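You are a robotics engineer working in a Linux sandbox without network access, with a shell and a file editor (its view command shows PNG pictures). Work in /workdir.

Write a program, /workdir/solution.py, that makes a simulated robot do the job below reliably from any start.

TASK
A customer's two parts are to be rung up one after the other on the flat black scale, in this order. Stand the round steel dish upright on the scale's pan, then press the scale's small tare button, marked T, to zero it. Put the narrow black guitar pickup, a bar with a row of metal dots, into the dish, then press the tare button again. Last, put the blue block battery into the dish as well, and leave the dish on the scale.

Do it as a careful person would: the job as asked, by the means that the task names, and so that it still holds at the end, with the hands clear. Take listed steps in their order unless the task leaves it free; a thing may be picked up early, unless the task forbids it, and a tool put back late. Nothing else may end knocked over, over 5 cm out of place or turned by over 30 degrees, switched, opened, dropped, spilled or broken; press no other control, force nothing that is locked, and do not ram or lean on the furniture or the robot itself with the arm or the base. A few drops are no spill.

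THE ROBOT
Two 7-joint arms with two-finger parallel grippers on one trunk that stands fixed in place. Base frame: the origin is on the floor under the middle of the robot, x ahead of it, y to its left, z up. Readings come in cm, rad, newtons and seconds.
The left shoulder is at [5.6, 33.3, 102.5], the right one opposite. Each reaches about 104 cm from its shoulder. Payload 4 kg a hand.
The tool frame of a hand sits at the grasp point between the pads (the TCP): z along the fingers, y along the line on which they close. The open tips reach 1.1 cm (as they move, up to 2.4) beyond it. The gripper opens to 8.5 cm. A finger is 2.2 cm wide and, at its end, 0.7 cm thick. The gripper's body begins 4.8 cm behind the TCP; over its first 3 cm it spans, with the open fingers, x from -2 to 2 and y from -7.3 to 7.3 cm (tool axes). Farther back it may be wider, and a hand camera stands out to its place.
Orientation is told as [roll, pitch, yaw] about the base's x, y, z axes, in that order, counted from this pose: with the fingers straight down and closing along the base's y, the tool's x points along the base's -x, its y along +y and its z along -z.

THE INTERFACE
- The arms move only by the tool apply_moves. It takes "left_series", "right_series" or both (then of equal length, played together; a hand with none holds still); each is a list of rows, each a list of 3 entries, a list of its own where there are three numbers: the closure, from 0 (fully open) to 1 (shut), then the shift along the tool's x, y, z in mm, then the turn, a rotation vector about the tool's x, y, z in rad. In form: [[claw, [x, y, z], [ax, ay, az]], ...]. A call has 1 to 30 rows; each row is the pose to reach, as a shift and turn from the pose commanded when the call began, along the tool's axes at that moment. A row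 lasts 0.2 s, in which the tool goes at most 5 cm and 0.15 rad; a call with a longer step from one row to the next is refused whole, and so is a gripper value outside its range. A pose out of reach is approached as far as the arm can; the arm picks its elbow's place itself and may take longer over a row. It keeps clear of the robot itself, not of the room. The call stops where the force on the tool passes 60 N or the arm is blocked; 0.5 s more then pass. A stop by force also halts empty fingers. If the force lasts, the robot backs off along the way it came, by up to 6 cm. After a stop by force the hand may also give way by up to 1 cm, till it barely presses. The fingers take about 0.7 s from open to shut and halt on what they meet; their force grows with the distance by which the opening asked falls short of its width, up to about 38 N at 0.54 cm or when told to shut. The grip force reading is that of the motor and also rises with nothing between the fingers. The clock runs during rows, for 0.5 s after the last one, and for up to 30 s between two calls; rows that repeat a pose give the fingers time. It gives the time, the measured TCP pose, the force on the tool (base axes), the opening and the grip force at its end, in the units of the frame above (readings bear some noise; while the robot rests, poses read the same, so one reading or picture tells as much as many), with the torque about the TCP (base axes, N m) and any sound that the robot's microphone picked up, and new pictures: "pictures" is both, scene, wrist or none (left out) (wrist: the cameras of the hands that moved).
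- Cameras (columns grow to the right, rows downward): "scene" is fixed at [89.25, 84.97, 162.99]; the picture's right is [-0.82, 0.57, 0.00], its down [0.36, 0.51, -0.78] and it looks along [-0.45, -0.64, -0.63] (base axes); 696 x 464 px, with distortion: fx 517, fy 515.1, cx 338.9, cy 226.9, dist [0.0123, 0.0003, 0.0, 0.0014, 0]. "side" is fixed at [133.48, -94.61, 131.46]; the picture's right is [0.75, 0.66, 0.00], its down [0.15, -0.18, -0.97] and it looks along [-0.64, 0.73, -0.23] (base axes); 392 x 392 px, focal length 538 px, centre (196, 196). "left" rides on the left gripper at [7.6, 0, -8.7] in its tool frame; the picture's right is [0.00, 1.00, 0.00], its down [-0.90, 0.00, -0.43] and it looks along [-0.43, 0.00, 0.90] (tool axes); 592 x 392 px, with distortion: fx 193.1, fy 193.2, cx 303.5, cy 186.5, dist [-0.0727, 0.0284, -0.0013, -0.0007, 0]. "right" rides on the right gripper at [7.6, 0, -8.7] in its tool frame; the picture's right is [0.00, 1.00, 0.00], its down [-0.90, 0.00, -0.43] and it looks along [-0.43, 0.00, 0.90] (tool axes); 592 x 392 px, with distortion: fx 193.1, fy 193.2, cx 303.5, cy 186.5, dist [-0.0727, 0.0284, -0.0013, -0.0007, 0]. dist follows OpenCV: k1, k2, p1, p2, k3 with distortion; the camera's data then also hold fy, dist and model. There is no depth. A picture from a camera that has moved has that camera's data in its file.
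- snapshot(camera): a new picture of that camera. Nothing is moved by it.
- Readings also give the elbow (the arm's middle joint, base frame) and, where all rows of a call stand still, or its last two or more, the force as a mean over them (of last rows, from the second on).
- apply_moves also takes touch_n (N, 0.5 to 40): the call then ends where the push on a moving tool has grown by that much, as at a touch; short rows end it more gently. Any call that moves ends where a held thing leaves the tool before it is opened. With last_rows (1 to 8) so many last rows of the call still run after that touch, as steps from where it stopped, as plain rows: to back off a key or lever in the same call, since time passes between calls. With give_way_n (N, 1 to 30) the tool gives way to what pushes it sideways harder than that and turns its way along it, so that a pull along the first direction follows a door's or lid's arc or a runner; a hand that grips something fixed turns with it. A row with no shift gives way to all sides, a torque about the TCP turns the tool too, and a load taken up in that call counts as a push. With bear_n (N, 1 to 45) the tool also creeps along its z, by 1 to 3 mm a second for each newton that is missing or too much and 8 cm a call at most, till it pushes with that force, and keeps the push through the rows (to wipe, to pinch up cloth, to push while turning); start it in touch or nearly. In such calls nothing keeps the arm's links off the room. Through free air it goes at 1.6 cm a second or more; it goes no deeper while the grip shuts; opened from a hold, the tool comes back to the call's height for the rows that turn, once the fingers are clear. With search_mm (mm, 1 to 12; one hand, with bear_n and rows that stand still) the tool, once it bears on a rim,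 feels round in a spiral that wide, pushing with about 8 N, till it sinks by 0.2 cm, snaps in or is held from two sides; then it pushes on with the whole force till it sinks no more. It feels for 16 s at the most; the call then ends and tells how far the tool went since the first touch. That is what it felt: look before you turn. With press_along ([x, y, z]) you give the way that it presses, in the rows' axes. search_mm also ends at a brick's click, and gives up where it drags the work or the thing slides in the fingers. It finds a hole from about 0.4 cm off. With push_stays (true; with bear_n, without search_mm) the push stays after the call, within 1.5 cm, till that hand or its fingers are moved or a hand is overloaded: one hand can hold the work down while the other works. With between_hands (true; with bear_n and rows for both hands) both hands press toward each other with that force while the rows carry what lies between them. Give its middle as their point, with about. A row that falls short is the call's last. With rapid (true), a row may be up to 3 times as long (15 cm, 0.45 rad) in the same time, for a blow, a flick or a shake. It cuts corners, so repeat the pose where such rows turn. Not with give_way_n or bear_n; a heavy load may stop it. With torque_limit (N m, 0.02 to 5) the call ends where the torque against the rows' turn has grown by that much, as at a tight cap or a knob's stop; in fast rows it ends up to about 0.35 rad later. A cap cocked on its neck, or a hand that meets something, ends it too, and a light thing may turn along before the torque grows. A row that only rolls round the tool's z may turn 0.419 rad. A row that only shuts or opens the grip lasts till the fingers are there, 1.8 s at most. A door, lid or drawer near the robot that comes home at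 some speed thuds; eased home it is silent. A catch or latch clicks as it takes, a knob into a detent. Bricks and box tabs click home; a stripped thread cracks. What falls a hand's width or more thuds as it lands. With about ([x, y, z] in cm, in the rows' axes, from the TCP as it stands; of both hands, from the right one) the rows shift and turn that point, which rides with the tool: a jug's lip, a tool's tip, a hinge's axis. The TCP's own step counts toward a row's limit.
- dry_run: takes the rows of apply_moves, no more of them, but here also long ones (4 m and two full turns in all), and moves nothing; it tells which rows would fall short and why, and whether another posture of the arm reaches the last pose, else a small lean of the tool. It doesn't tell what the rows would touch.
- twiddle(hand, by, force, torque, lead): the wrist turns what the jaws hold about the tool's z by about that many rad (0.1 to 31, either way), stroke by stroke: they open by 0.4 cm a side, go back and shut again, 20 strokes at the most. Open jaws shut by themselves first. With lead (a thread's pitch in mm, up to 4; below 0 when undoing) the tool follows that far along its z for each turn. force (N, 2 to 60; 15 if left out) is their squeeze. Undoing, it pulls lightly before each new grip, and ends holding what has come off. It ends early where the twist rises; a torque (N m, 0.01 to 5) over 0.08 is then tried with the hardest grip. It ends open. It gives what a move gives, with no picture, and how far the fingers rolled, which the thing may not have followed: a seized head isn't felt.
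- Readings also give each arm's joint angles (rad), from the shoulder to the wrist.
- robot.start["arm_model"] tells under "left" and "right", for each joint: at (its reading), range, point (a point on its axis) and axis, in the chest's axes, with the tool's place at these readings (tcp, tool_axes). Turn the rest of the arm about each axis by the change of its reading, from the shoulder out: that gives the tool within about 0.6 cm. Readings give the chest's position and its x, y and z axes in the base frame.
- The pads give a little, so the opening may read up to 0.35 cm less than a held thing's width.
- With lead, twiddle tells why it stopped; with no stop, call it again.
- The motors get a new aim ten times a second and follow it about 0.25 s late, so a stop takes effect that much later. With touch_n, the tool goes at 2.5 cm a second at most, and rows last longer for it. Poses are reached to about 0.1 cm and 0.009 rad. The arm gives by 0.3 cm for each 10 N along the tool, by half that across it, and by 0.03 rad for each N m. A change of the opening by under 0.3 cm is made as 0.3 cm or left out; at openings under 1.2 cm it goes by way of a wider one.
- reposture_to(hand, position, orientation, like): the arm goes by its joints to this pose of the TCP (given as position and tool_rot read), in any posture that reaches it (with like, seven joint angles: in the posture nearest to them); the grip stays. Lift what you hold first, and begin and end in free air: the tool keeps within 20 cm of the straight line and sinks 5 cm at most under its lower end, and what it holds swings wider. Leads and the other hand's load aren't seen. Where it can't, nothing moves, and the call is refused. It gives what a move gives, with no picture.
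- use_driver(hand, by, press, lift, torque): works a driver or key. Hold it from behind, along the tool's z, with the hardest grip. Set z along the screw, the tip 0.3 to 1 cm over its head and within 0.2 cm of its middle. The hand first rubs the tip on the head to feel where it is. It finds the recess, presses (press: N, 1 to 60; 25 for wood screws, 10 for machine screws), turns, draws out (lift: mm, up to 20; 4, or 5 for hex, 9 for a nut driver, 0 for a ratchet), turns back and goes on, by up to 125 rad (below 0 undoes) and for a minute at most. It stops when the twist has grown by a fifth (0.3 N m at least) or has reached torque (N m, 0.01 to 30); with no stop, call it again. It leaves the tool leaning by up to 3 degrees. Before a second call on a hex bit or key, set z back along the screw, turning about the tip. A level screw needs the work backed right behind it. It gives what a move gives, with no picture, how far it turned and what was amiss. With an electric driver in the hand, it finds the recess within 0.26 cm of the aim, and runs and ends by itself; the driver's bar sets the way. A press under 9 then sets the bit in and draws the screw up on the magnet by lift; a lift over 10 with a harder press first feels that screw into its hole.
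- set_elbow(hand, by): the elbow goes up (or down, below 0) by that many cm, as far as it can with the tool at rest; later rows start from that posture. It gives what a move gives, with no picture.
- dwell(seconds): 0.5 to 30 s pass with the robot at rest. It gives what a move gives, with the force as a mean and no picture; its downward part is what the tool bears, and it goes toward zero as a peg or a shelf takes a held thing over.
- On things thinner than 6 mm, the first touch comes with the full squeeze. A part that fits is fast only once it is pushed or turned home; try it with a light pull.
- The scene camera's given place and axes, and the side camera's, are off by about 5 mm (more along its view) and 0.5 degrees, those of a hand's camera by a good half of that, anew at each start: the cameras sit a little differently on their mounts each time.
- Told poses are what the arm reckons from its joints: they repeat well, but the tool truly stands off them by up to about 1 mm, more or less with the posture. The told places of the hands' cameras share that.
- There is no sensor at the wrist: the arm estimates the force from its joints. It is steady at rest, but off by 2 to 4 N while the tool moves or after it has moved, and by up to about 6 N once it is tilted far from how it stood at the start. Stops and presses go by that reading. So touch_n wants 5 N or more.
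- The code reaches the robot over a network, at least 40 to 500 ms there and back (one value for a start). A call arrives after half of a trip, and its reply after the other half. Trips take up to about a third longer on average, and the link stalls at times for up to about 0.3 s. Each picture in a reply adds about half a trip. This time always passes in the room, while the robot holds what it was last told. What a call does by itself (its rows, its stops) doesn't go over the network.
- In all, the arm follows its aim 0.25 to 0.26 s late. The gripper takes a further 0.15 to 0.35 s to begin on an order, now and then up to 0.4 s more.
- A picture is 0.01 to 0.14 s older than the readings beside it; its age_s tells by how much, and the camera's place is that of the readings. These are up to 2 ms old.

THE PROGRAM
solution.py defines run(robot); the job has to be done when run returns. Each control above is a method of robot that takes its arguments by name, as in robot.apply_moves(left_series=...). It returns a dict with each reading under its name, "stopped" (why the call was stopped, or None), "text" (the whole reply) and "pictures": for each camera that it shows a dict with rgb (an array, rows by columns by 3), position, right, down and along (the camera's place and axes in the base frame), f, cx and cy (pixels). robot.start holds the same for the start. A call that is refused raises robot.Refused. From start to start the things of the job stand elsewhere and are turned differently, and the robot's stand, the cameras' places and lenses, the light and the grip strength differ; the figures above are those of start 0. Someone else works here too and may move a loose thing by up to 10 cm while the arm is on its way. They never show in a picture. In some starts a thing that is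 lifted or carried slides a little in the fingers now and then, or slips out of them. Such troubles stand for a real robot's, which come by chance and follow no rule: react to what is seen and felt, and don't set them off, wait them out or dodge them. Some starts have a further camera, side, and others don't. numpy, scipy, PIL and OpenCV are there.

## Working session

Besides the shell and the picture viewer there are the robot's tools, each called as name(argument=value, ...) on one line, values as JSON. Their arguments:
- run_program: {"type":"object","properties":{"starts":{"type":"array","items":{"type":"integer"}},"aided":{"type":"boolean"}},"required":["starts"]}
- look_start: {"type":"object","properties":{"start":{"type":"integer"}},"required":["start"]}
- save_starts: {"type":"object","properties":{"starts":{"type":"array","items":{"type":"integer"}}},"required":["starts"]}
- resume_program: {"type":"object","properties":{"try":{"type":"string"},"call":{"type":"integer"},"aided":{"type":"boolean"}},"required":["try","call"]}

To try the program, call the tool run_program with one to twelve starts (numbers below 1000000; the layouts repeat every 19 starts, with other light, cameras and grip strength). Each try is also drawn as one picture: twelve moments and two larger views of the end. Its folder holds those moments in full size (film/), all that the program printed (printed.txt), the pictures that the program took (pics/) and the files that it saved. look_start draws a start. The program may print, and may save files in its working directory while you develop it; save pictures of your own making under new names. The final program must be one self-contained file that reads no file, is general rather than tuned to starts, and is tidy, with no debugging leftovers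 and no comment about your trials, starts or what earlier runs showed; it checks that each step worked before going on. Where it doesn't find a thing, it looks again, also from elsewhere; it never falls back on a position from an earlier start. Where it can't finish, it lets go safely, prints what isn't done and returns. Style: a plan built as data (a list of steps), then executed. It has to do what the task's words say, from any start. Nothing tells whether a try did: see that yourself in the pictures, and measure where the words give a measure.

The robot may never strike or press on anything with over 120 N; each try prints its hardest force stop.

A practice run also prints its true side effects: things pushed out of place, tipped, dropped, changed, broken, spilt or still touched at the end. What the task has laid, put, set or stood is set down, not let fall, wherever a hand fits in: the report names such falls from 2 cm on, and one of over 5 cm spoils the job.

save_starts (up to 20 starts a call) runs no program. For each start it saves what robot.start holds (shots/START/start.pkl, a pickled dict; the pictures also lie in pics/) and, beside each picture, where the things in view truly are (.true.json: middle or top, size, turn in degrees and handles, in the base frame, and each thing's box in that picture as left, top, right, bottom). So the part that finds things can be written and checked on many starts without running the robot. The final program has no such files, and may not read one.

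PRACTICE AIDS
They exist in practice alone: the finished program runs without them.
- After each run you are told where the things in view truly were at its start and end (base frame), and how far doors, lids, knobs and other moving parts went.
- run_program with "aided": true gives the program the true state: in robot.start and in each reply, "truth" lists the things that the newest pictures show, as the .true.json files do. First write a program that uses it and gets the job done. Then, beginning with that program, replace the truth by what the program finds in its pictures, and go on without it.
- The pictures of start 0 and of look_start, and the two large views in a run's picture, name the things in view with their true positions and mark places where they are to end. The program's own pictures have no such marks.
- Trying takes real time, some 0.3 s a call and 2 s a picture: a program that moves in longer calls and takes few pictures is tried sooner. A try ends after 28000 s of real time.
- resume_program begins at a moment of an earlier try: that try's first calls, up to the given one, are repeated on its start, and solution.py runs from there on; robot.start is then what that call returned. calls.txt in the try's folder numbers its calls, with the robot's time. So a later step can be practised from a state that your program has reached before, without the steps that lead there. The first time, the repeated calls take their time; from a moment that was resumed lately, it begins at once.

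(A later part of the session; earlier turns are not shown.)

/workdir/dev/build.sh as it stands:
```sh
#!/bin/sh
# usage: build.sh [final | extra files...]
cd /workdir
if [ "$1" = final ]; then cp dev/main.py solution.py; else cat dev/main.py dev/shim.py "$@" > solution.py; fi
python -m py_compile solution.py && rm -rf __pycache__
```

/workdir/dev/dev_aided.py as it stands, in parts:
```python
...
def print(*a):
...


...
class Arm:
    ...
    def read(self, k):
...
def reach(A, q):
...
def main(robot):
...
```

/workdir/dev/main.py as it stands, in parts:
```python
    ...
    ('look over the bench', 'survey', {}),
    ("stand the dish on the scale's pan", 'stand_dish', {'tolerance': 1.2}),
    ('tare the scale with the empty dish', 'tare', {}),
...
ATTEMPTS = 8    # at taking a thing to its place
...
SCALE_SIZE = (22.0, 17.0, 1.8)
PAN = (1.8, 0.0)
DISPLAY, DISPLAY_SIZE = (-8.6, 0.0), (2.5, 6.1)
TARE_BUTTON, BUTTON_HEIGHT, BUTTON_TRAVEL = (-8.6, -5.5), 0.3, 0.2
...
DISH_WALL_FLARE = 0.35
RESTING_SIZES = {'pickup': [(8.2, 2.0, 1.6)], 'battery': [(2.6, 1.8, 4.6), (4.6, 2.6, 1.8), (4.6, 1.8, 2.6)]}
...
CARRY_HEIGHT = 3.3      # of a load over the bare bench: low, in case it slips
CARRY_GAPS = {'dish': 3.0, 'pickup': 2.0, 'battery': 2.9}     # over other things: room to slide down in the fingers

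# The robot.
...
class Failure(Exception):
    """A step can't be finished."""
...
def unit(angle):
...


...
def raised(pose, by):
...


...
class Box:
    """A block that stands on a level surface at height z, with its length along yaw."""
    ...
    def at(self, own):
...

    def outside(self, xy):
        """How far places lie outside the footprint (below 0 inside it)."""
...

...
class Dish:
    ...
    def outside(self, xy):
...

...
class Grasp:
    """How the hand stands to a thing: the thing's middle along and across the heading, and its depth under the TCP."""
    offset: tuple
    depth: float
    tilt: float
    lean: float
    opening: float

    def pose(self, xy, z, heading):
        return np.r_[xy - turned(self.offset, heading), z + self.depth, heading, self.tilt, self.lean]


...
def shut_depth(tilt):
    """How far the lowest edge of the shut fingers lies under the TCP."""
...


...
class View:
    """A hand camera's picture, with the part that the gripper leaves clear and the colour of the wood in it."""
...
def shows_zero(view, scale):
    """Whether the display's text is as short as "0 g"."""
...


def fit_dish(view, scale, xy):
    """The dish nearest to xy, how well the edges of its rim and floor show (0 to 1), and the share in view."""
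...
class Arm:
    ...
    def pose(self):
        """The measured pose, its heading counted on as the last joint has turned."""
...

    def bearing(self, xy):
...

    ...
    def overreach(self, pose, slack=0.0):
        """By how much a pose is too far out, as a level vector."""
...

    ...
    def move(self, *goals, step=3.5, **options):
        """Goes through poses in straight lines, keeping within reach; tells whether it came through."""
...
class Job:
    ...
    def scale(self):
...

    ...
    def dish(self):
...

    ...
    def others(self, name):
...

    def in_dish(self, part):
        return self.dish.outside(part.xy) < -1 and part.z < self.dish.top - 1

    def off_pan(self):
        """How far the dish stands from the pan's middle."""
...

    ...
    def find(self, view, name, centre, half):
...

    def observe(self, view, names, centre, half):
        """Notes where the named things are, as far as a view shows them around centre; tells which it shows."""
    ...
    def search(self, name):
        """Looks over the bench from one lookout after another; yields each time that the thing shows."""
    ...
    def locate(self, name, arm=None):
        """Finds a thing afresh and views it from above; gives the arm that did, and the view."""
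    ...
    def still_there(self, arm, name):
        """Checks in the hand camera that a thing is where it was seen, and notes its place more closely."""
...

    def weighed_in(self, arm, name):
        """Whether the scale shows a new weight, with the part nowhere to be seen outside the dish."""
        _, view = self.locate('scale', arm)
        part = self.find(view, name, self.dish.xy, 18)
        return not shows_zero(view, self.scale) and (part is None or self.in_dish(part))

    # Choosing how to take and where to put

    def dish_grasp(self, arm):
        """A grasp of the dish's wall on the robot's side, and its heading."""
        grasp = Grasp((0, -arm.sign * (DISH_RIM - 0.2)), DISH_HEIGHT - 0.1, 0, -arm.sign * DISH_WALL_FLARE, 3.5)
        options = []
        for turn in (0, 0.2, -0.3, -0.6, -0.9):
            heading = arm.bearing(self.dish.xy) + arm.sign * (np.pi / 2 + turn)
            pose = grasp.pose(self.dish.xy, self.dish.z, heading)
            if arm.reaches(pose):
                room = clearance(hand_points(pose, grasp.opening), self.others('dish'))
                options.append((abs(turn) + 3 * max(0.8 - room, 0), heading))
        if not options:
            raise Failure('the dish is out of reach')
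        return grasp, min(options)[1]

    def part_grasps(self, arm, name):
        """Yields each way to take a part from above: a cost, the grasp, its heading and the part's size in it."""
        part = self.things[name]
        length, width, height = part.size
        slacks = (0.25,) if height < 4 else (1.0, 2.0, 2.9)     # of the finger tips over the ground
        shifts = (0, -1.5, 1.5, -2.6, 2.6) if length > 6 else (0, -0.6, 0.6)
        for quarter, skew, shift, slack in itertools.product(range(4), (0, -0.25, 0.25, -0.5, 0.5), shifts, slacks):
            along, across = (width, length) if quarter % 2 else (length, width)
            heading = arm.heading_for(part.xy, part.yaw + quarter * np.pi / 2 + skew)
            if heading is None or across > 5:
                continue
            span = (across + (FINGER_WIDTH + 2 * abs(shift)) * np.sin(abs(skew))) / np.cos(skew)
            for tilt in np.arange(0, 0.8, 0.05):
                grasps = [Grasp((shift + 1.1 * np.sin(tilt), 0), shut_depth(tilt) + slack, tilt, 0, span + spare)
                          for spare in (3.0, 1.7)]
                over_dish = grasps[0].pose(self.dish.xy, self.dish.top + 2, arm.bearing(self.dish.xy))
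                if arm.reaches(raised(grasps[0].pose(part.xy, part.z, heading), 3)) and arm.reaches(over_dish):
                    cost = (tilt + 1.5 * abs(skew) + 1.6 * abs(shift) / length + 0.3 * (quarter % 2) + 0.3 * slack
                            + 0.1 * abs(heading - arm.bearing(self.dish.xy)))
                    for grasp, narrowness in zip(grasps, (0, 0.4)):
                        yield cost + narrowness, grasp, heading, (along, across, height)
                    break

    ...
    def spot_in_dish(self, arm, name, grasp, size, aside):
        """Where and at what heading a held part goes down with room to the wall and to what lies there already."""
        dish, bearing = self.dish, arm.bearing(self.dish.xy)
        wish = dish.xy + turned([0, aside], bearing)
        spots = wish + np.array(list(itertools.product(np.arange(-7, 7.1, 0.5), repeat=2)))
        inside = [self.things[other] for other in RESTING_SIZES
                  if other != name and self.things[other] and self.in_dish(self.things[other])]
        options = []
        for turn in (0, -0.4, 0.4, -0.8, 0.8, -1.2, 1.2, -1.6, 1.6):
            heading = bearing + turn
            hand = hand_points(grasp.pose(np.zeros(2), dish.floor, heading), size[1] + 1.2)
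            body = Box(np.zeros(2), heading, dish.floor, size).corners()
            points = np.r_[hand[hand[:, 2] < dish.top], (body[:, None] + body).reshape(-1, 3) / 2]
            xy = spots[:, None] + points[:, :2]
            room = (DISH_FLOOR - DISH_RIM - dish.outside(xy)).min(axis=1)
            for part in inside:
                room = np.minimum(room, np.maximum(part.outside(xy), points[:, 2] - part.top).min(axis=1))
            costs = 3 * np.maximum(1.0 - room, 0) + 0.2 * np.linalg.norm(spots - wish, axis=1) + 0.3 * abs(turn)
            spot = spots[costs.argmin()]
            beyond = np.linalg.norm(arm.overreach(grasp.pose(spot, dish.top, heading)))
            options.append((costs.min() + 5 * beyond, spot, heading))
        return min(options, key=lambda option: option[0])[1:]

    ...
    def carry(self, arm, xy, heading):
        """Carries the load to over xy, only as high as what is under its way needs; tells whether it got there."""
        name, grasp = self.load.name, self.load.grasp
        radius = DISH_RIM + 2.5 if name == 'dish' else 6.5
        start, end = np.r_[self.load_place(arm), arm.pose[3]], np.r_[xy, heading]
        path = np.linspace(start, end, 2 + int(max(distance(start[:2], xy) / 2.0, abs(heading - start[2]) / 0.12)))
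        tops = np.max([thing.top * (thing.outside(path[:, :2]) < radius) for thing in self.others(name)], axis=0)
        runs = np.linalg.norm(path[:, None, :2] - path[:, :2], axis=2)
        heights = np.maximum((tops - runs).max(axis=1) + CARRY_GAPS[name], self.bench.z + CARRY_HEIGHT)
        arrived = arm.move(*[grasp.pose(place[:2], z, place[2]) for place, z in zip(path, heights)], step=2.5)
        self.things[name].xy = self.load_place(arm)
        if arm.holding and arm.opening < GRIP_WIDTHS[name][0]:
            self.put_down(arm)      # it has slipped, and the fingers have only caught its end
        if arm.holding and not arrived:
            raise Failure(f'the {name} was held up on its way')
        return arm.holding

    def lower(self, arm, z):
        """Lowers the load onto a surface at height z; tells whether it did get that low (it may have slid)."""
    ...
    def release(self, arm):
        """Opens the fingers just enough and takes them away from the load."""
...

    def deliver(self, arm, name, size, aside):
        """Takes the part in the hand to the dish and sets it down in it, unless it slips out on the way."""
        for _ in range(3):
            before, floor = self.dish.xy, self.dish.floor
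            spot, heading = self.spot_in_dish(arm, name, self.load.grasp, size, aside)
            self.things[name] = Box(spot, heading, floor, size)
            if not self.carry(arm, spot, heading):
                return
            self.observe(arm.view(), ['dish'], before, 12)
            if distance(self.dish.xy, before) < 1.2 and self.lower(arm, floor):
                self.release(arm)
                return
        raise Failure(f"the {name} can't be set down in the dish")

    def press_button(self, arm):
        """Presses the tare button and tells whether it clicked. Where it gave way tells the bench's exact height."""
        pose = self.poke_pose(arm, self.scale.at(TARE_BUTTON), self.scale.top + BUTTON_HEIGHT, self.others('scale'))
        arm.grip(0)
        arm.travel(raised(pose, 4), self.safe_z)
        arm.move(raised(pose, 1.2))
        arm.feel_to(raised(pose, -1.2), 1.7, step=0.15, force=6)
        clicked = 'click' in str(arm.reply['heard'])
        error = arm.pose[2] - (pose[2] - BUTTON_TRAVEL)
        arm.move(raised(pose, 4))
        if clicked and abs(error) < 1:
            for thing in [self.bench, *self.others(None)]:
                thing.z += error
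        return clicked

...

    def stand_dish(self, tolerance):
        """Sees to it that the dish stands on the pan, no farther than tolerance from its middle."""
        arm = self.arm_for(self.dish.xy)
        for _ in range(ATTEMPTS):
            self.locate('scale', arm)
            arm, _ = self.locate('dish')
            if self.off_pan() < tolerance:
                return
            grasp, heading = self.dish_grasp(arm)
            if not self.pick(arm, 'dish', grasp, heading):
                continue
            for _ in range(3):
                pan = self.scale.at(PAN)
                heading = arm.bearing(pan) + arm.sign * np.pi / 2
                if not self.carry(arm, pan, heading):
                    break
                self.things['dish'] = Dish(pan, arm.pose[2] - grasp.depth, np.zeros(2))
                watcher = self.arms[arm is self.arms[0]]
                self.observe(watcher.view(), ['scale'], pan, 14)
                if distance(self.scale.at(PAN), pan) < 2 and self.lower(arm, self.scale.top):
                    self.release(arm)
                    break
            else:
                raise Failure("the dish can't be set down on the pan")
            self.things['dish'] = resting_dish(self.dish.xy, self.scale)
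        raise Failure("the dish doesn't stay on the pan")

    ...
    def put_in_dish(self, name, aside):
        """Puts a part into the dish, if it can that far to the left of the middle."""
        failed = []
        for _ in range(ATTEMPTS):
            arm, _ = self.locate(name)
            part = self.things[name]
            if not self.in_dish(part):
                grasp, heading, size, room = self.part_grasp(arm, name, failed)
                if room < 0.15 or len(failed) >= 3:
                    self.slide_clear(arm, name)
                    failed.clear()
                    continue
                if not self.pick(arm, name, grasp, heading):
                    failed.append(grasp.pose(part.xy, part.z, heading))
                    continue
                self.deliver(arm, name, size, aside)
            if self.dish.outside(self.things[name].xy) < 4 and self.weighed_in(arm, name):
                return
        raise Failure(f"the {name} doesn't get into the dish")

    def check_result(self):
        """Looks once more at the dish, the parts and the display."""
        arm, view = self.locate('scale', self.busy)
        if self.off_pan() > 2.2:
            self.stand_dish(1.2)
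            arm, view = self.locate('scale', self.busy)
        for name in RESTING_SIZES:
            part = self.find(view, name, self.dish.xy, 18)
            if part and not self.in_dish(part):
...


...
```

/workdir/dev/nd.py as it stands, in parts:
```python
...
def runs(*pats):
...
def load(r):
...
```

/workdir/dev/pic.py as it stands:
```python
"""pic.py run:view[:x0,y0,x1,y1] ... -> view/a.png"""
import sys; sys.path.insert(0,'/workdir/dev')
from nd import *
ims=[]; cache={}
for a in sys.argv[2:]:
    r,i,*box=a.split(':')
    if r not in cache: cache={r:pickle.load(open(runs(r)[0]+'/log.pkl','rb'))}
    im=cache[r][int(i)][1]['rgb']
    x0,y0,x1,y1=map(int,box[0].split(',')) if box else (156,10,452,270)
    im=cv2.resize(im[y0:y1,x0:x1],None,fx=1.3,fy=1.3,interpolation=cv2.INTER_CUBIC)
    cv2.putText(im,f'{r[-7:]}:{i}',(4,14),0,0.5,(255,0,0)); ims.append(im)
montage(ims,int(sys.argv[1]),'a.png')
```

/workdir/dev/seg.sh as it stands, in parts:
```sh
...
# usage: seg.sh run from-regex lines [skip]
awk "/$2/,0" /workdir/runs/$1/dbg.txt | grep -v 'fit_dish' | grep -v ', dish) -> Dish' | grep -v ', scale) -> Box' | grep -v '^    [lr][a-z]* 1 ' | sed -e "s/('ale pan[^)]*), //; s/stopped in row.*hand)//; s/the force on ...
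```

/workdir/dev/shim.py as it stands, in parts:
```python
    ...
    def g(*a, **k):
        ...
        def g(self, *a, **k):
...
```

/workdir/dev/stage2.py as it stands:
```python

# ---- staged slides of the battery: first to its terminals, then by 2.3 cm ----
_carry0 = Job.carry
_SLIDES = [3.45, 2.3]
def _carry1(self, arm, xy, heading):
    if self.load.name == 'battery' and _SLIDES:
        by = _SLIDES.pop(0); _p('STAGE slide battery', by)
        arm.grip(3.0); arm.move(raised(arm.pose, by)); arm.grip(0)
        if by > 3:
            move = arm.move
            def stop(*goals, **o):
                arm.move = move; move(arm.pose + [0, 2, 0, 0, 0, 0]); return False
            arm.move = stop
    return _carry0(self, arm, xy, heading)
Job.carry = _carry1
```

View /workdir/view/a.png

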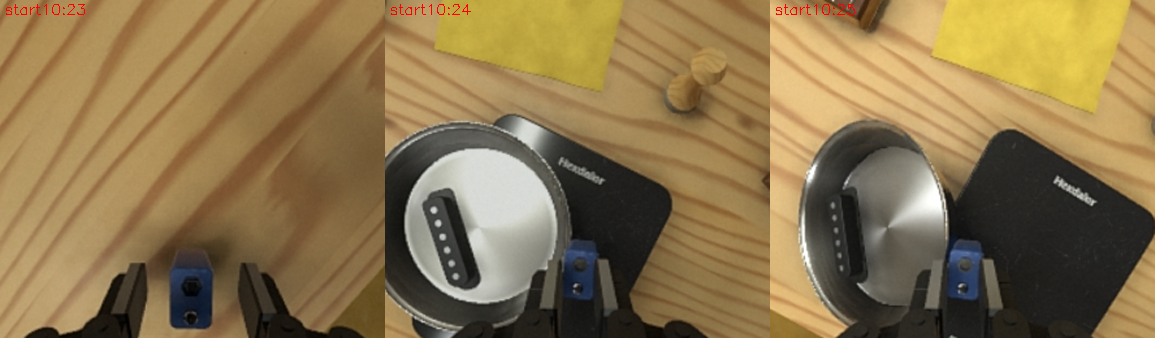

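```bash
cd /workdir; python - <<'EOF'
import re,glob,numpy as np
Q=[]
for f in sorted(glob.glob('runs/01[0-9]*/dbg.txt')+glob.glob('runs/02*/dbg.txt')):
    t=open(f).read()
    for m in re.finditer(r'spot_in_dish[^\n]*\n(?:    [^\n]*\n)*  carry[^\n]*True\nview(\d+)[^\n]*\n((?:    fit_dish[^\n]*\n)*)  find \(view\d+, dish\) -> (\w+)',t):
        q=[(float(a)*float(b),float(a),float(b)) for a,b in re.findall(r'\), ([\d.]+), ([\d.]+)\)\n',m[2])]
        Q.append((*(max(q)[1:] if q else (0,0)),m[3],f[5:-8],m[1]))
Q.sort(); print(len(Q),Q[:8], np.median([q[0] for q in Q]))
EOF
```

```text
169 [(0.33, 0.77, 'None', '022_start10', '25'), (0.52, 0.69, 'Dish', '020_start1011', '24'), (0.53, 0.69, 'Dish', '021_start1011', '19'), (0.53, 0.71, 'Dish', '011_start12', '21'), (0.54, 0.71, 'Dish', '017_start118', '17'), (0.55, 0.69, 'Dish', '017_start113', '17'), (0.55, 0.71, 'Dish', '020_start1011', '14'), (0.56, 0.7, 'Dish', '015_start39', '61')] 0.66
```

```bash
cd /workdir; python - <<'EOF'
s=open('dev/main.py').read()
def rep(old,new):
    global s
    assert s.count(old)==1,(s.count(old),old); s=s.replace(old,new)
def cut(a,b): return s[s.index(a):s.index(b)]

rep("""'stand_dish', {'tolerance': 1.2}),""","""'stand_dish', {}),""")
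rep('''CARRY_GAPS = {'dish': 3.0, 'pickup': 2.0, 'battery': 2.9}     # over other things: room to slide down in the fingers
''','''LEAST_GAP = 2.0         # between a load and a thing that it passes over
''')
rep('''PAN = (1.8, 0.0)
''','''PAN, PAN_TOLERANCE = (1.8, 0.0), 1.2
''')
rep('''    """How the hand stands to a thing: the thing's middle along and across the heading, and its depth under the TCP."""
''','''    """How the hand stands to a thing: the thing's middle along and across the heading, and its depth under the TCP.

    gap is the room that the thing needs under it when carried: it may slide down that far and still be held.
    """
''')
rep('''    opening: float

''','''    opening: float
    gap: float = LEAST_GAP

''')
rep('''-arm.sign * DISH_WALL_FLARE, 3.5)''','''-arm.sign * DISH_WALL_FLARE, 3.5, 3.0)''')
rep('''            for tilt in np.arange(0, 0.8, 0.05):
                grasps = [Grasp((shift + 1.1 * np.sin(tilt), 0), shut_depth(tilt) + slack, tilt, 0, span + spare)
                          for spare in (3.0, 1.7)]
                over_dish = grasps[0].pose(self.dish.xy, self.dish.top + 2, arm.bearing(self.dish.xy))
''','''            gap = max(height - slack + 0.2, LEAST_GAP)
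            for tilt in np.arange(0, 0.8, 0.05):
                grasps = [Grasp((shift + 1.1 * np.sin(tilt), 0), shut_depth(tilt) + slack, tilt, 0, span + spare, gap)
                          for spare in (3.0, 1.7)]
                over_dish = grasps[0].pose(self.dish.xy, self.dish.top + LEAST_GAP, arm.bearing(self.dish.xy))
''')
rep('''arm.overreach(grasp.pose(spot, dish.top, heading))''','''arm.overreach(grasp.pose(spot, dish.top + LEAST_GAP, heading))''')
rep('''        heights = np.maximum((tops - runs).max(axis=1) + CARRY_GAPS[name], self.bench.z + CARRY_HEIGHT)
        arrived = arm.move(*[grasp.pose(place[:2], z, place[2]) for place, z in zip(path, heights)], step=2.5)
''','''        heights = np.maximum((tops - runs).max(axis=1) + grasp.gap, self.bench.z + CARRY_HEIGHT)
        poses = [grasp.pose(place[:2], z, place[2]) for place, z in zip(path, heights)]
        arrived = arm.move(*poses, raised(poses[-1], LEAST_GAP - grasp.gap), step=2.5)
''')
rep(cut("    def deliver(self","    def press_button("),'''    def deliver(self, arm, name, size, aside):
        """Takes the part in the hand to the dish and sets it down in it, unless it slips out on the way."""
        spot, heading = self.spot_in_dish(arm, name, self.load.grasp, size, aside)
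        self.things[name] = Box(spot, heading, self.dish.floor, size)
        if self.carry(arm, spot, heading):
            if not (self.still_there(arm, 'dish') and self.lower(arm, self.dish.floor)):
                raise Failure(f"the {name} can't be set down in the dish")
            self.release(arm)

''')
rep('''        _, view = self.locate('scale', arm)
        part = self.find(view, name, self.dish.xy, 18)
''','''        view = self.look_at_scale(arm)
        part = self.find(view, name, self.dish.xy, 18)
''')
rep('''    def weighed_in(self''','''    def look_at_scale(self, arm):
        """A view of the scale with the dish on its pan; a dish that has left the pan is first stood there again."""
        _, view = self.locate('scale', arm)
        if not self.observe(view, ['dish'], self.scale.at(PAN), 18) or self.off_pan() > 2 * PAN_TOLERANCE:
            self.stand_dish()
            _, view = self.locate('scale', arm)
        return view

    def weighed_in(self''')
rep('''    def stand_dish(self, tolerance):
        """Sees to it that the dish stands on the pan, no farther than tolerance from its middle."""
''','''    def stand_dish(self):
        """Sees to it that the dish stands in the middle of the pan."""
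''')
rep('''self.off_pan() < tolerance''','''self.off_pan() < PAN_TOLERANCE''')
rep('''        self.locate('scale', arm)
        if self.off_pan() > 2.2:
            self.stand_dish(1.2)
        for _ in range(3):
            clicked = self.press_button(arm)
            _, view = self.locate('scale', arm)
            if shows_zero(view, self.scale):
                return
''','''        self.look_at_scale(arm)
        for _ in range(3):
            clicked = self.press_button(arm)
            if shows_zero(self.look_at_scale(arm), self.scale):
                return
''')
rep('''        failed = []
        for _ in range(ATTEMPTS):
''','''        self.look_at_scale(self.busy)
        failed = []
        for _ in range(ATTEMPTS):
''')
rep('''        arm, view = self.locate('scale', self.busy)
        if self.off_pan() > 2.2:
            self.stand_dish(1.2)
            arm, view = self.locate('scale', self.busy)
''','''        view = self.look_at_scale(self.busy)
''')
open('dev/main.py','w').write(s)
EOF
awk 'length>120' dev/main.py; cat > dev/e_deliver.py <<'EOF'
"""still_there(dish) in the views over the dish, under harder light."""
import sys; sys.path.insert(0,'/workdir/dev')
from nd import *
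import re
rng=np.random.default_rng(1); Q=[]
for r in runs(*sys.argv[1:]):
    t=open(r+'/dbg.txt').read(); V=None
    for m in re.finditer(r'spot_in_dish[^\n]*\n(?:    [^\n]*\n)*  carry[^\n]*True\nview(\d+)',t):
        V=V or load(r); v=V[int(m[1])]
        d=np.array(re.findall(r'dish\) -> Dish\(\[ *([-\d.]+) +([-\d.]+)',t[:m.start()])[-1],float)
        s=M.Box(d-[1.8,0],0,90.1,M.SCALE_SIZE)
        rgb=v.pic['rgb'].astype(np.float32)*rng.choice([85,205])/v.wood_light*np.exp(rng.normal(0,.04,3))
        rgb=np.clip(cv2.GaussianBlur(rgb,(0,0),0.7)+rng.normal(0,3,rgb.shape),0,255).astype(np.uint8)
        row=[]
        for w in (v,M.View({**v.pic,'rgb':rgb},v.pose,v.opening)):
            f,q,_=M.fit_dish(w,s,d); row+=[q,np.linalg.norm(f.xy-d)]
        off=[M.fit_dish(v,s,d+k*M.unit(a)) for k in (3,6) for a in (0,1.6,3.1,4.7)]
        row.append(max([q for (f,q,_),(k,a) in zip(off,[(k,a) for k in (3,6) for a in (0,1.6,3.1,4.7)]) if np.linalg.norm(f.xy-d-k*M.unit(a))<1.6]+[0]))
        Q.append(row)
Q=np.array(Q); print(len(Q)); print(np.percentile(Q,[0,5,50,95,100],axis=0))
EOF
python dev/e_deliver.py '016*' '017*' '020*' '021*'
```

```text
96
[[0.51 0.   0.49 0.   0.  ]
 [0.56 0.   0.51 0.   0.13]
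 [0.66 0.14 0.63 0.14 0.36]
 [0.71 0.51 0.67 0.6  0.46]
 [0.72 0.77 0.69 0.79 0.5 ]]
```

```bash
cd /workdir; python - <<'EOF'
s=open('dev/main.py').read()
def rep(old,new):
    global s
    assert s.count(old)==1,(s.count(old),old); s=s.replace(old,new)
rep('''        heights = np.maximum((tops - runs).max(axis=1) + grasp.gap, self.bench.z + CARRY_HEIGHT)
        poses = [grasp.pose(place[:2], z, place[2]) for place, z in zip(path, heights)]
        arrived = arm.move(*poses, raised(poses[-1], LEAST_GAP - grasp.gap), step=2.5)
''','''        stops = [*zip(path, (tops - runs).max(axis=1) + grasp.gap), (end, tops[-1] + LEAST_GAP)]
        poses = [grasp.pose(place[:2], max(z, self.bench.z + CARRY_HEIGHT), place[2]) for place, z in stops]
        arrived = arm.move(*poses, step=2.5)
''')
open('dev/main.py','w').write(s)
EOF
sed -i 's/_SLIDES = \[3.45, 2.3\]/_SLIDES = [2.9, 2.2]/' dev/stage2.py; sh dev/build.sh dev/stage2.py
```

```text
(no output)
```

run_program(starts=[10,11,13], aided=true)

```text
start 10: the program ran to its end; ended at 214 s after 120 calls; force stops 0; side effects: none; picture: runs/023_start10/film.png
truly, at the start (base frame, cm): steel parts dish middle [70.2, 45.8, 92.2], turned 31.0 degrees; kitchen scale pan top [74.8, 0.0, 91.9], turned -90.0 degrees; kitchen scale tare button middle [64.4, -5.5, 92.0], slid to -0.0 (shut 0.0, open 0.2); spare guitar pickup middle [79.8, -27.5, 90.9], turned 141.0 degrees; block battery middle [66.9, -30.5, 92.5], turned -55.0 degrees; kitchen scale middle [73.0, 0.0, 91.0], turned -90.0 degrees
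truly, at the end (base frame, cm): steel parts dish middle [75.1, 0.0, 94.0], turned 2.0 degrees; kitchen scale pan top [74.8, 0.0, 91.9], turned -90.0 degrees; kitchen scale tare button middle [64.4, -5.5, 92.0], slid to -0.0 (shut 0.0, open 0.2); spare guitar pickup middle [74.0, 1.6, 94.1], turned -155.0 degrees; block battery middle [76.0, -2.5, 95.7], turned 27.0 degrees
truly, parts that move: kitchen scale tare button slides from 0 (shut) to 2 (open) mm: -0 at the start, -0 to 1.5 on the way, -0 at the end; white jig wire turns from -8 (shut) to 22 (open) degrees: 12 at the start, 12 to 12 on the way, 12 at the end
Trying to put the battery into the dish: the battery can't be set down in the dish.
Done: both parts are in the dish on the scale, which was tared before each.

start 11: the program ran to its end; ended at 230 s after 110 calls; force stops 0; side effects: none; picture: runs/023_start11/film.png
truly, at the start (base frame, cm): steel parts dish middle [68.3, 35.4, 92.2], turned -140.0 degrees; kitchen scale pan top [74.8, 0.0, 91.9], turned -90.0 degrees; kitchen scale tare button middle [64.4, -5.5, 92.0], slid to -0.0 (shut 0.0, open 0.2); spare guitar pickup middle [64.4, -31.2, 90.9], turned 20.0 degrees; block battery middle [82.7, -41.0, 92.5], turned -9.0 degrees; kitchen scale middle [73.0, 0.0, 91.0], turned -90.0 degrees
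truly, at the end (base frame, cm): steel parts dish middle [74.8, 0.1, 94.0], turned -167.0 degrees; kitchen scale pan top [74.8, 0.0, 91.9], turned -90.0 degrees; kitchen scale tare button middle [64.4, -5.5, 92.0], slid to -0.0 (shut 0.0, open 0.2); spare guitar pickup middle [73.7, 2.4, 94.1], turned 26.0 degrees; block battery middle [76.0, -1.9, 95.7], turned 26.0 degrees
truly, parts that move: kitchen scale tare button slides from 0 (shut) to 2 (open) mm: -0 at the start, -0 to 1.6 on the way, -0 at the end; white jig wire turns from -8 (shut) to 22 (open) degrees: 12 at the start, 12 to 12 on the way, 12 at the end; red pliers handle turns from 0 (shut) to 32 (open) degrees: -0 at the start, -0 to -0 on the way, -0 at the end
Trying to put the battery into the dish: the battery can't be set down in the dish.
Done: both parts are in the dish on the scale, which was tared before each.

start 13: the program ran to its end; ended at 158 s after 93 calls; force stops 0; side effects: none; picture: runs/023_start13/film.png
truly, at the start (base frame, cm): steel parts dish middle [64.3, 44.9, 92.2], turned 5.0 degrees; kitchen scale pan top [69.8, 5.0, 91.9], turned -90.0 degrees; kitchen scale tare button middle [59.4, -0.5, 92.0], slid to -0.0 (shut 0.0, open 0.2); spare guitar pickup middle [75.8, -22.2, 90.9], turned -135.0 degrees; block battery middle [76.0, -8.2, 92.5], turned -139.0 degrees; kitchen scale middle [68.0, 5.0, 91.0], turned -90.0 degrees
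truly, at the end (base frame, cm): steel parts dish middle [70.2, 5.2, 94.0], turned -29.0 degrees; kitchen scale pan top [69.8, 5.0, 91.9], turned -90.0 degrees; kitchen scale tare button middle [59.4, -0.5, 92.0], slid to -0.0 (shut 0.0, open 0.2); spare guitar pickup middle [69.0, 6.8, 94.1], turned -149.0 degrees; block battery middle [69.5, 4.1, 95.1], turned 179.0 degrees; kitchen scale middle [68.0, 5.0, 91.0], turned -90.0 degrees
truly, parts that move: kitchen scale tare button slides from 0 (shut) to 2 (open) mm: -0 at the start, -0 to 1.5 on the way, -0 at the end; white jig wire turns from -8 (shut) to 22 (open) degrees: 12 at the start, 12 to 12 on the way, 12 at the end; red pliers handle turns from 0 (shut) to 32 (open) degrees: -0 at the start, -0 to -0 on the way, -0 at the end
Done: both parts are in the dish on the scale, which was tared before each.
```

```bash
cd /workdir; python dev/brief.py '023*' | sed 's/STOP\[[^]]*\]/ST/g; s/surve@0 | //; s/ click t[23]\.[0-9]*/ ok/g; s/@[0-9]*//g' | cut -c1-330; awk '/STAGE/{n++} n>=1' runs/023_start13/dbg.txt | grep -v "fit_\|  find" | sed "s/('ale pan[^)]*), //" | cut -c1-250 | head -14; python dev/pic.py 3 023_start13:-3 023_start13:-2 023_start13:-1
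```

```text
023_start10 | stand GONE PICK-NO f0.12 pick f2.15 | tare f1.08 ok | put_i r3.9 f0.07 pick f1.31 t4.00 w+ | tare f1.02 ok | put_i r14.3 f0.05 pick <batt2.9> f4.18 <batt2.2> DROP | put_i no-batt(29) t4.20 w+ | check t4.25
023_start11 | stand f0.04 pick f1.08 | tare f1.12 ok | put_i r15.9 f0.03 pick f1.34 t4.00 w+ | tare f1.01 ok | put_i r24.6 f0.06 pick <batt2.9> f4.17 <batt2.2> DROP | put_i no-batt(25) t4.20 w+ | check t4.15
023_start13 | stand f0.12 pick f1.30 | tare f1.06 ok | put_i r9.6 f0.09 pick f1.26 t4.05 w+ | tare f1.04 ok | put_i no-scal(20) r1.1 f0.06 pick <batt2.9> f2.93 t4.20 w+ | check t4.20
STAGE slide battery 2.9
    right 1 [74.4  -7.22 93.07  1.33  0.4   0.  ] w 5.17 F [-3.0, 2.2, 1.2]   
    right 1 [74.37 -7.21 95.87  1.33  0.4   0.  ] w 5.17 F [-2.4, 2.8, -2.0]   
    right 1 [74.37 -7.19 95.89  1.33  0.4   0.  ] w 5.17 F [-2.2, 2.9, -2.6]   
  carry (right, [68.85  5.24]) -> True
view23 right [ 68.44   5.1  101.     0.54   0.4   -0.  ] 5.17 [('ts dish', [70.2, 5.2, 94.0], -29.0, 0), (' pickup', [69.0, 6.8, 94.1], -149.0, 0), ('battery', [68.7, 5.4, 98.9], 179.0, 91)]
  still_there (right, dish) -> True
    right 22 [68.49  5.   97.86  0.54  0.41  0.  ] w 5.17 F [-1.7, 1.0, 0.5] STOP stopped in row 16 (right hand): the force on the tool changed by as much as 
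    right 1 [68.48  4.99 98.3   0.54  0.4  -0.01] w 5.17 F [-1.4, 0.5, -2.1]   
    right 14 [68.44  5.05 97.87  0.54  0.41 -0.  ] w 5.17 F [-1.9, 2.4, -1.4] STOP stopped in row 5 (right hand): the force on the tool changed by as much as  
  feel_to (right) -> 2.93
  lower (right, 93.25) -> True
    right 1 [68.45  5.05 97.87  0.54  0.4   0.  ] w 6.37 F [-2.9, 1.0, -1.0]   
    right 1 [ 60.1    0.16 106.11   0.55   0.45  -0.  ] w 8.51 F [-0.6, 1.3, -3.1]   
```

View /workdir/view/a.png

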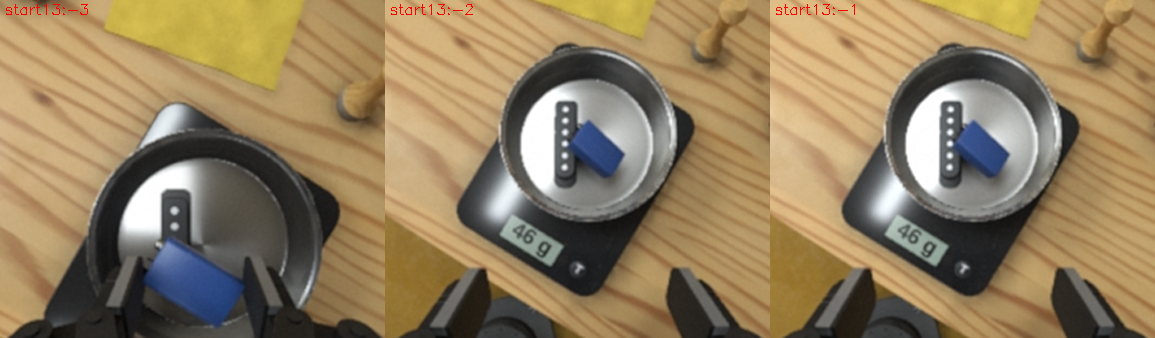

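```bash
cd /workdir; grep -n "^view\|part_grasp\|STEP\|battery) ->\|STOP" runs/023_start13/dbg.txt | sed "s/('ale pan[^)]*), //; s/('ts dish[^)]*), //" | awk '/put_in_dish.*pickup/{f=1} f' | cut -c1-200 | head -42
```

```text
97:STEP put_in_dish () {'name': 'pickup', 'aside': 2.1} clock 75.9
98:view11 right [ 60.09   0.06 106.05   0.56   0.44   0.01] 8.51 [(' pickup', [75.8, -22.2, 90.9], -135.0, 0), ('battery', [76.0, -8.2, 92.5], -139.0, 0)]
111:view12 right [ 70.13 -23.32 103.07   0.15   0.45   0.  ] 8.51 [(' pickup', [75.8, -22.2, 90.9], -135.0, 0), ('battery', [76.0, -8.2, 92.5], -139.0, 0)]
115:  part_grasp (right, pickup) -> (Grasp([0.33 0.  ] d2.87 t0.30 o5.0), 0.78, (8.20, 2.00, 1.60), 9.69)
117:view13 right [ 75.81 -22.44  98.25   0.78   0.3    0.  ] 5.04 [(' pickup', [75.8, -22.2, 90.9], -135.0, 0), ('battery', [76.0, -8.2, 92.5], -139.0, 0)]
122:view14 right [ 75.93 -22.22  92.84   0.78   0.3   -0.  ] 5.04 [(' pickup', [75.8, -22.2, 90.9], -135.0, 0), ('battery', [76.0, -8.2, 92.5], -139.0, 0)]
129:view15 right [ 69.04   6.86 100.82   0.54   0.3   -0.  ] 1.81 [(' pickup', [69.0, 6.8, 98.8], -149.0, 0), ('battery', [74.3, -6.9, 91.0], -134.0, 90)]
132:    right 22 [69.13  6.89 96.13  0.54  0.3  -0.  ] w 1.81 F [0.5, -2.0, 0.2] STOP stopped in row 22 (right hand): the force on the tool changed by as much as 
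137:view16 right [ 60.15  -0.02 106.16   0.55   0.44   0.  ] 8.51 [(' pickup', [69.0, 6.8, 94.1], -149.0, 0), ('battery', [74.3, -6.9, 91.0], -134.0, 90)]
157:STEP tare () {} clock 105.6
158:view17 right [ 60.07   0.13 106.08   0.55   0.44   0.  ] 8.51 [(' pickup', [69.0, 6.8, 94.1], -149.0, 0), ('battery', [74.3, -6.9, 91.0], -134.0, 90)]
174:    right 16 [59.68 -0.42 94.4   0.01 -0.    0.  ] w 0.0 F [-2.0, 0.0, 2.6] STOP stopped in row 13 (right hand): the force on the tool changed by as much as click
178:view18 right [ 60.15   0.13 106.12   0.55   0.45   0.  ] 8.51 [(' pickup', [69.0, 6.8, 94.1], -149.0, 0), ('battery', [74.3, -6.9, 91.0], -134.0, 90)]
192:STEP put_in_dish () {'name': 'battery', 'aside': -2.6} clock 121.9
193:view19 right [ 60.06   0.14 106.12   0.55   0.45   0.  ] 8.51 [(' pickup', [69.0, 6.8, 94.1], -149.0, 0), ('battery', [74.3, -6.9, 91.0], -134.0, 90)]
209:view20 right [ 71.84  -9.07 103.11   0.36   0.45  -0.  ] 8.51 [(' pickup', [69.0, 6.8, 94.1], -149.0, 0), ('battery', [74.3, -6.9, 91.0], -134.0, 90)]
219:  fit_part (view20, battery) -> (Box([74.63 -6.86] y137 z90.10 (4.6, 2.6, 1.8)), 0.85)
220:  find (view20, battery) -> Box([74.63 -6.86] y137 z90.10 (4.6, 2.6, 1.8))
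221:  part_grasp (right, battery) -> (Grasp([0.43 0.  ] d2.89 t0.40 o9.4), 1.33, (2.60, 4.60, 1.80), 1.17)
222:view21 right [74.54 -7.4  98.16  1.32  0.4   0.  ] 8.51 [(' pickup', [69.0, 6.8, 94.1], -149.0, 0), ('battery', [74.3, -6.9, 91.0], -134.0, 90)]
223:  fit_part (view21, battery) -> (Box([74.48 -6.79] y136 z90.10 (4.6, 2.6, 1.8)), 0.90)
224:  still_there (right, battery) -> True
227:view22 right [74.41 -7.24 92.95  1.33  0.4   0.  ] 8.51 [(' pickup', [69.0, 6.8, 94.1], -149.0, 0), ('battery', [74.3, -6.9, 91.0], -134.0, 90)]
228:  fit_part (view22, battery) -> (Box([74.48 -6.86] y137 z90.10 (4.6, 2.6, 1.8)), 0.93)
229:  still_there (right, battery) -> True
231:  pick (right, battery) -> True
232:  spot_in_dish (right, battery) -> ([68.85  5.24], 0.54)
238:view23 right [ 68.44   5.1  101.     0.54   0.4   -0.  ] 5.17 [(' pickup', [69.0, 6.8, 94.1], -149.0, 0), ('battery', [68.7, 5.4, 98.9], 179.0, 91)]
241:    right 22 [68.49  5.   97.86  0.54  0.41  0.  ] w 5.17 F [-1.7, 1.0, 0.5] STOP stopped in row 16 (right hand): the force on the tool changed by as much as 
243:    right 14 [68.44  5.05 97.87  0.54  0.41 -0.  ] w 5.17 F [-1.9, 2.4, -1.4] STOP stopped in row 5 (right hand): the force on the tool changed by as much as  
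248:view24 right [ 60.1    0.16 106.11   0.55   0.45  -0.  ] 8.51 [(' pickup', [69.0, 6.8, 94.1], -149.0, 0), ('battery', [69.5, 4.1, 95.1], 179.0, 72)]
258:  fit_part (view24, battery) -> (Box([70.03  4.03] y80 z93.25 (4.6, 2.6, 1.8)), 0.91)
259:  find (view24, battery) -> Box([70.03  4.03] y80 z93.25 (4.6, 2.6, 1.8))
263:  fit_part (view24, battery) -> (Box([70.03  4.03] y80 z93.25 (4.6, 2.6, 1.8)), 0.91)
264:  find (view24, battery) -> Box([70.03  4.03] y80 z93.25 (4.6, 2.6, 1.8))
266:  weighed_in (right, battery) -> True
267:STEP check_result () {} clock 151.6
268:view25 right [ 60.1    0.15 106.12   0.55   0.45  -0.  ] 8.51 [(' pickup', [69.0, 6.8, 94.1], -149.0, 0), ('battery', [69.5, 4.1, 95.1], 179.0, 72)]
278:  fit_part (view25, battery) -> (Box([70.02  4.  ] y80 z93.25 (4.6, 2.6, 1.8)), 0.91)
279:  find (view25, battery) -> Box([70.02  4.  ] y80 z93.25 (4.6, 2.6, 1.8))
285:  fit_part (view25, battery) -> (Box([70.03  4.  ] y80 z93.25 (4.6, 2.6, 1.8)), 0.91)
286:  find (view25, battery) -> Box([70.03  4.  ] y80 z93.25 (4.6, 2.6, 1.8))
```

```bash
cd /workdir; awk '/STEP put_in_dish.*pickup/{f=1} /view15/{exit} /battery\) ->/||(f&&/spot|carry|SHORT/)' runs/023_start13/dbg.txt | cut -c1-170; echo; for r in runs/01[67]* runs/02[01]*; do awk -v r=$r '/STEP put_in_dish.*battery/{exit} /find \(view[0-9]+, battery\) -> Box/{l=$0} END{print r, l}' $r/dbg.txt; done | grep -v "4.6))" | cut -c1-150; python dev/pic.py 3 023_start13:1:150,20,450,220 023_start13:11:200,0,500,200 023_start13:12:100,0,400,200
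```

```text
  fit_part (view1, battery) -> (Box([77.39 -7.03] y44 z90.00 (4.6, 1.8, 2.6)), 0.81)
  find (view1, battery) -> Box([77.39 -7.03] y44 z90.00 (4.6, 1.8, 2.6))
  spot_in_dish (right, pickup) -> ([69.48  7.04], 0.54)
  carry (right, [69.48  7.04]) -> True

runs/016_start108   find (view1, battery) -> Box([77.02 -7.49] y43 z90.00 (4.6, 1.8, 2.6))
runs/020_start1001   find (view1, battery) -> Box([76.45 -7.36] y46 z90.00 (4.6, 1.8, 2.6))
runs/020_start1011   find (view11, battery) -> Box([ 56.58 -20.14] y85 z90.06 (4.6, 1.8, 2.6))
runs/021_start1011   find (view16, battery) -> Box([ 56.65 -20.12] y89 z90.06 (4.6, 1.8, 2.6))
runs/021_start2008   find (view1, battery) -> Box([76.53 -7.97] y44 z90.00 (4.6, 1.8, 2.6))
```

View /workdir/view/a.png

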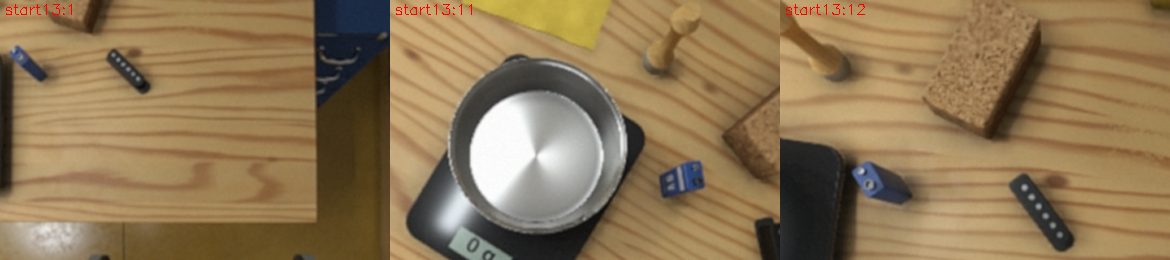

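```bash
cd /workdir; python - <<'EOF'
s=open('dev/main.py').read()
def rep(old,new):
    global s
    assert s.count(old)==1,(s.count(old),old); s=s.replace(old,new)
rep('''        tops = np.max([thing.top * (thing.outside(path[:, :2]) < radius) for thing in self.others(name)], axis=0)
''','''        tops = np.max([self.greatest_top(other) * (thing.outside(path[:, :2]) < radius)
                       for other, thing in self.things.items() if thing and other != name], axis=0)
''')
rep('''    def in_dish(self, part):
''','''    def greatest_top(self, name):
        """How high a thing may reach. A part counts as upright, since a slanted view can mistake how it rests."""
        thing = self.things[name]
        return thing.z + max(size[2] for size in RESTING_SIZES[name]) if name in RESTING_SIZES else thing.top

    def in_dish(self, part):
''')
rep('''            if heading is None or across > 5:
''','''            if heading is None or across > (3 if skew else 5):
''')
open('dev/main.py','w').write(s)
EOF
sh dev/build.sh; cat > dev/e_path.py <<'EOF'
"""Which layouts carry the pickup close over the battery (from aided logs)."""
import glob,re,numpy as np
seen={}
for f in sorted(glob.glob('runs/009*/dbg.txt')+glob.glob('runs/01[013]*/dbg.txt')):
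    k=int(f.split('start')[1].split('/')[0])%19; t=open(f).read()
    try: g=lambda n: np.array(re.search(r"\('%s', \[([-\d., ]+)\]"%n,t)[1].split(','),float)[:2]; p,b,d=g(' pickup'),g('battery'),g('ale pan')
    except Exception: continue
    path=np.linspace(p,d+[-1,2],100); seen[k]=round(float(np.linalg.norm(path-b,axis=1).min()),1)
print(sorted(seen.items()))
EOF
python dev/e_path.py
```

```text
[(0, 21.6), (1, 32.7), (2, 24.4), (3, 8.7), (4, 8.3), (5, 15.7), (6, 8.5), (7, 11.9), (8, 17.6), (9, 8.8), (10, 13.2), (11, 20.8), (12, 1.6), (13, 3.5), (14, 30.8), (15, 10.9), (16, 12.7), (17, 11.5), (18, 11.7)]
```

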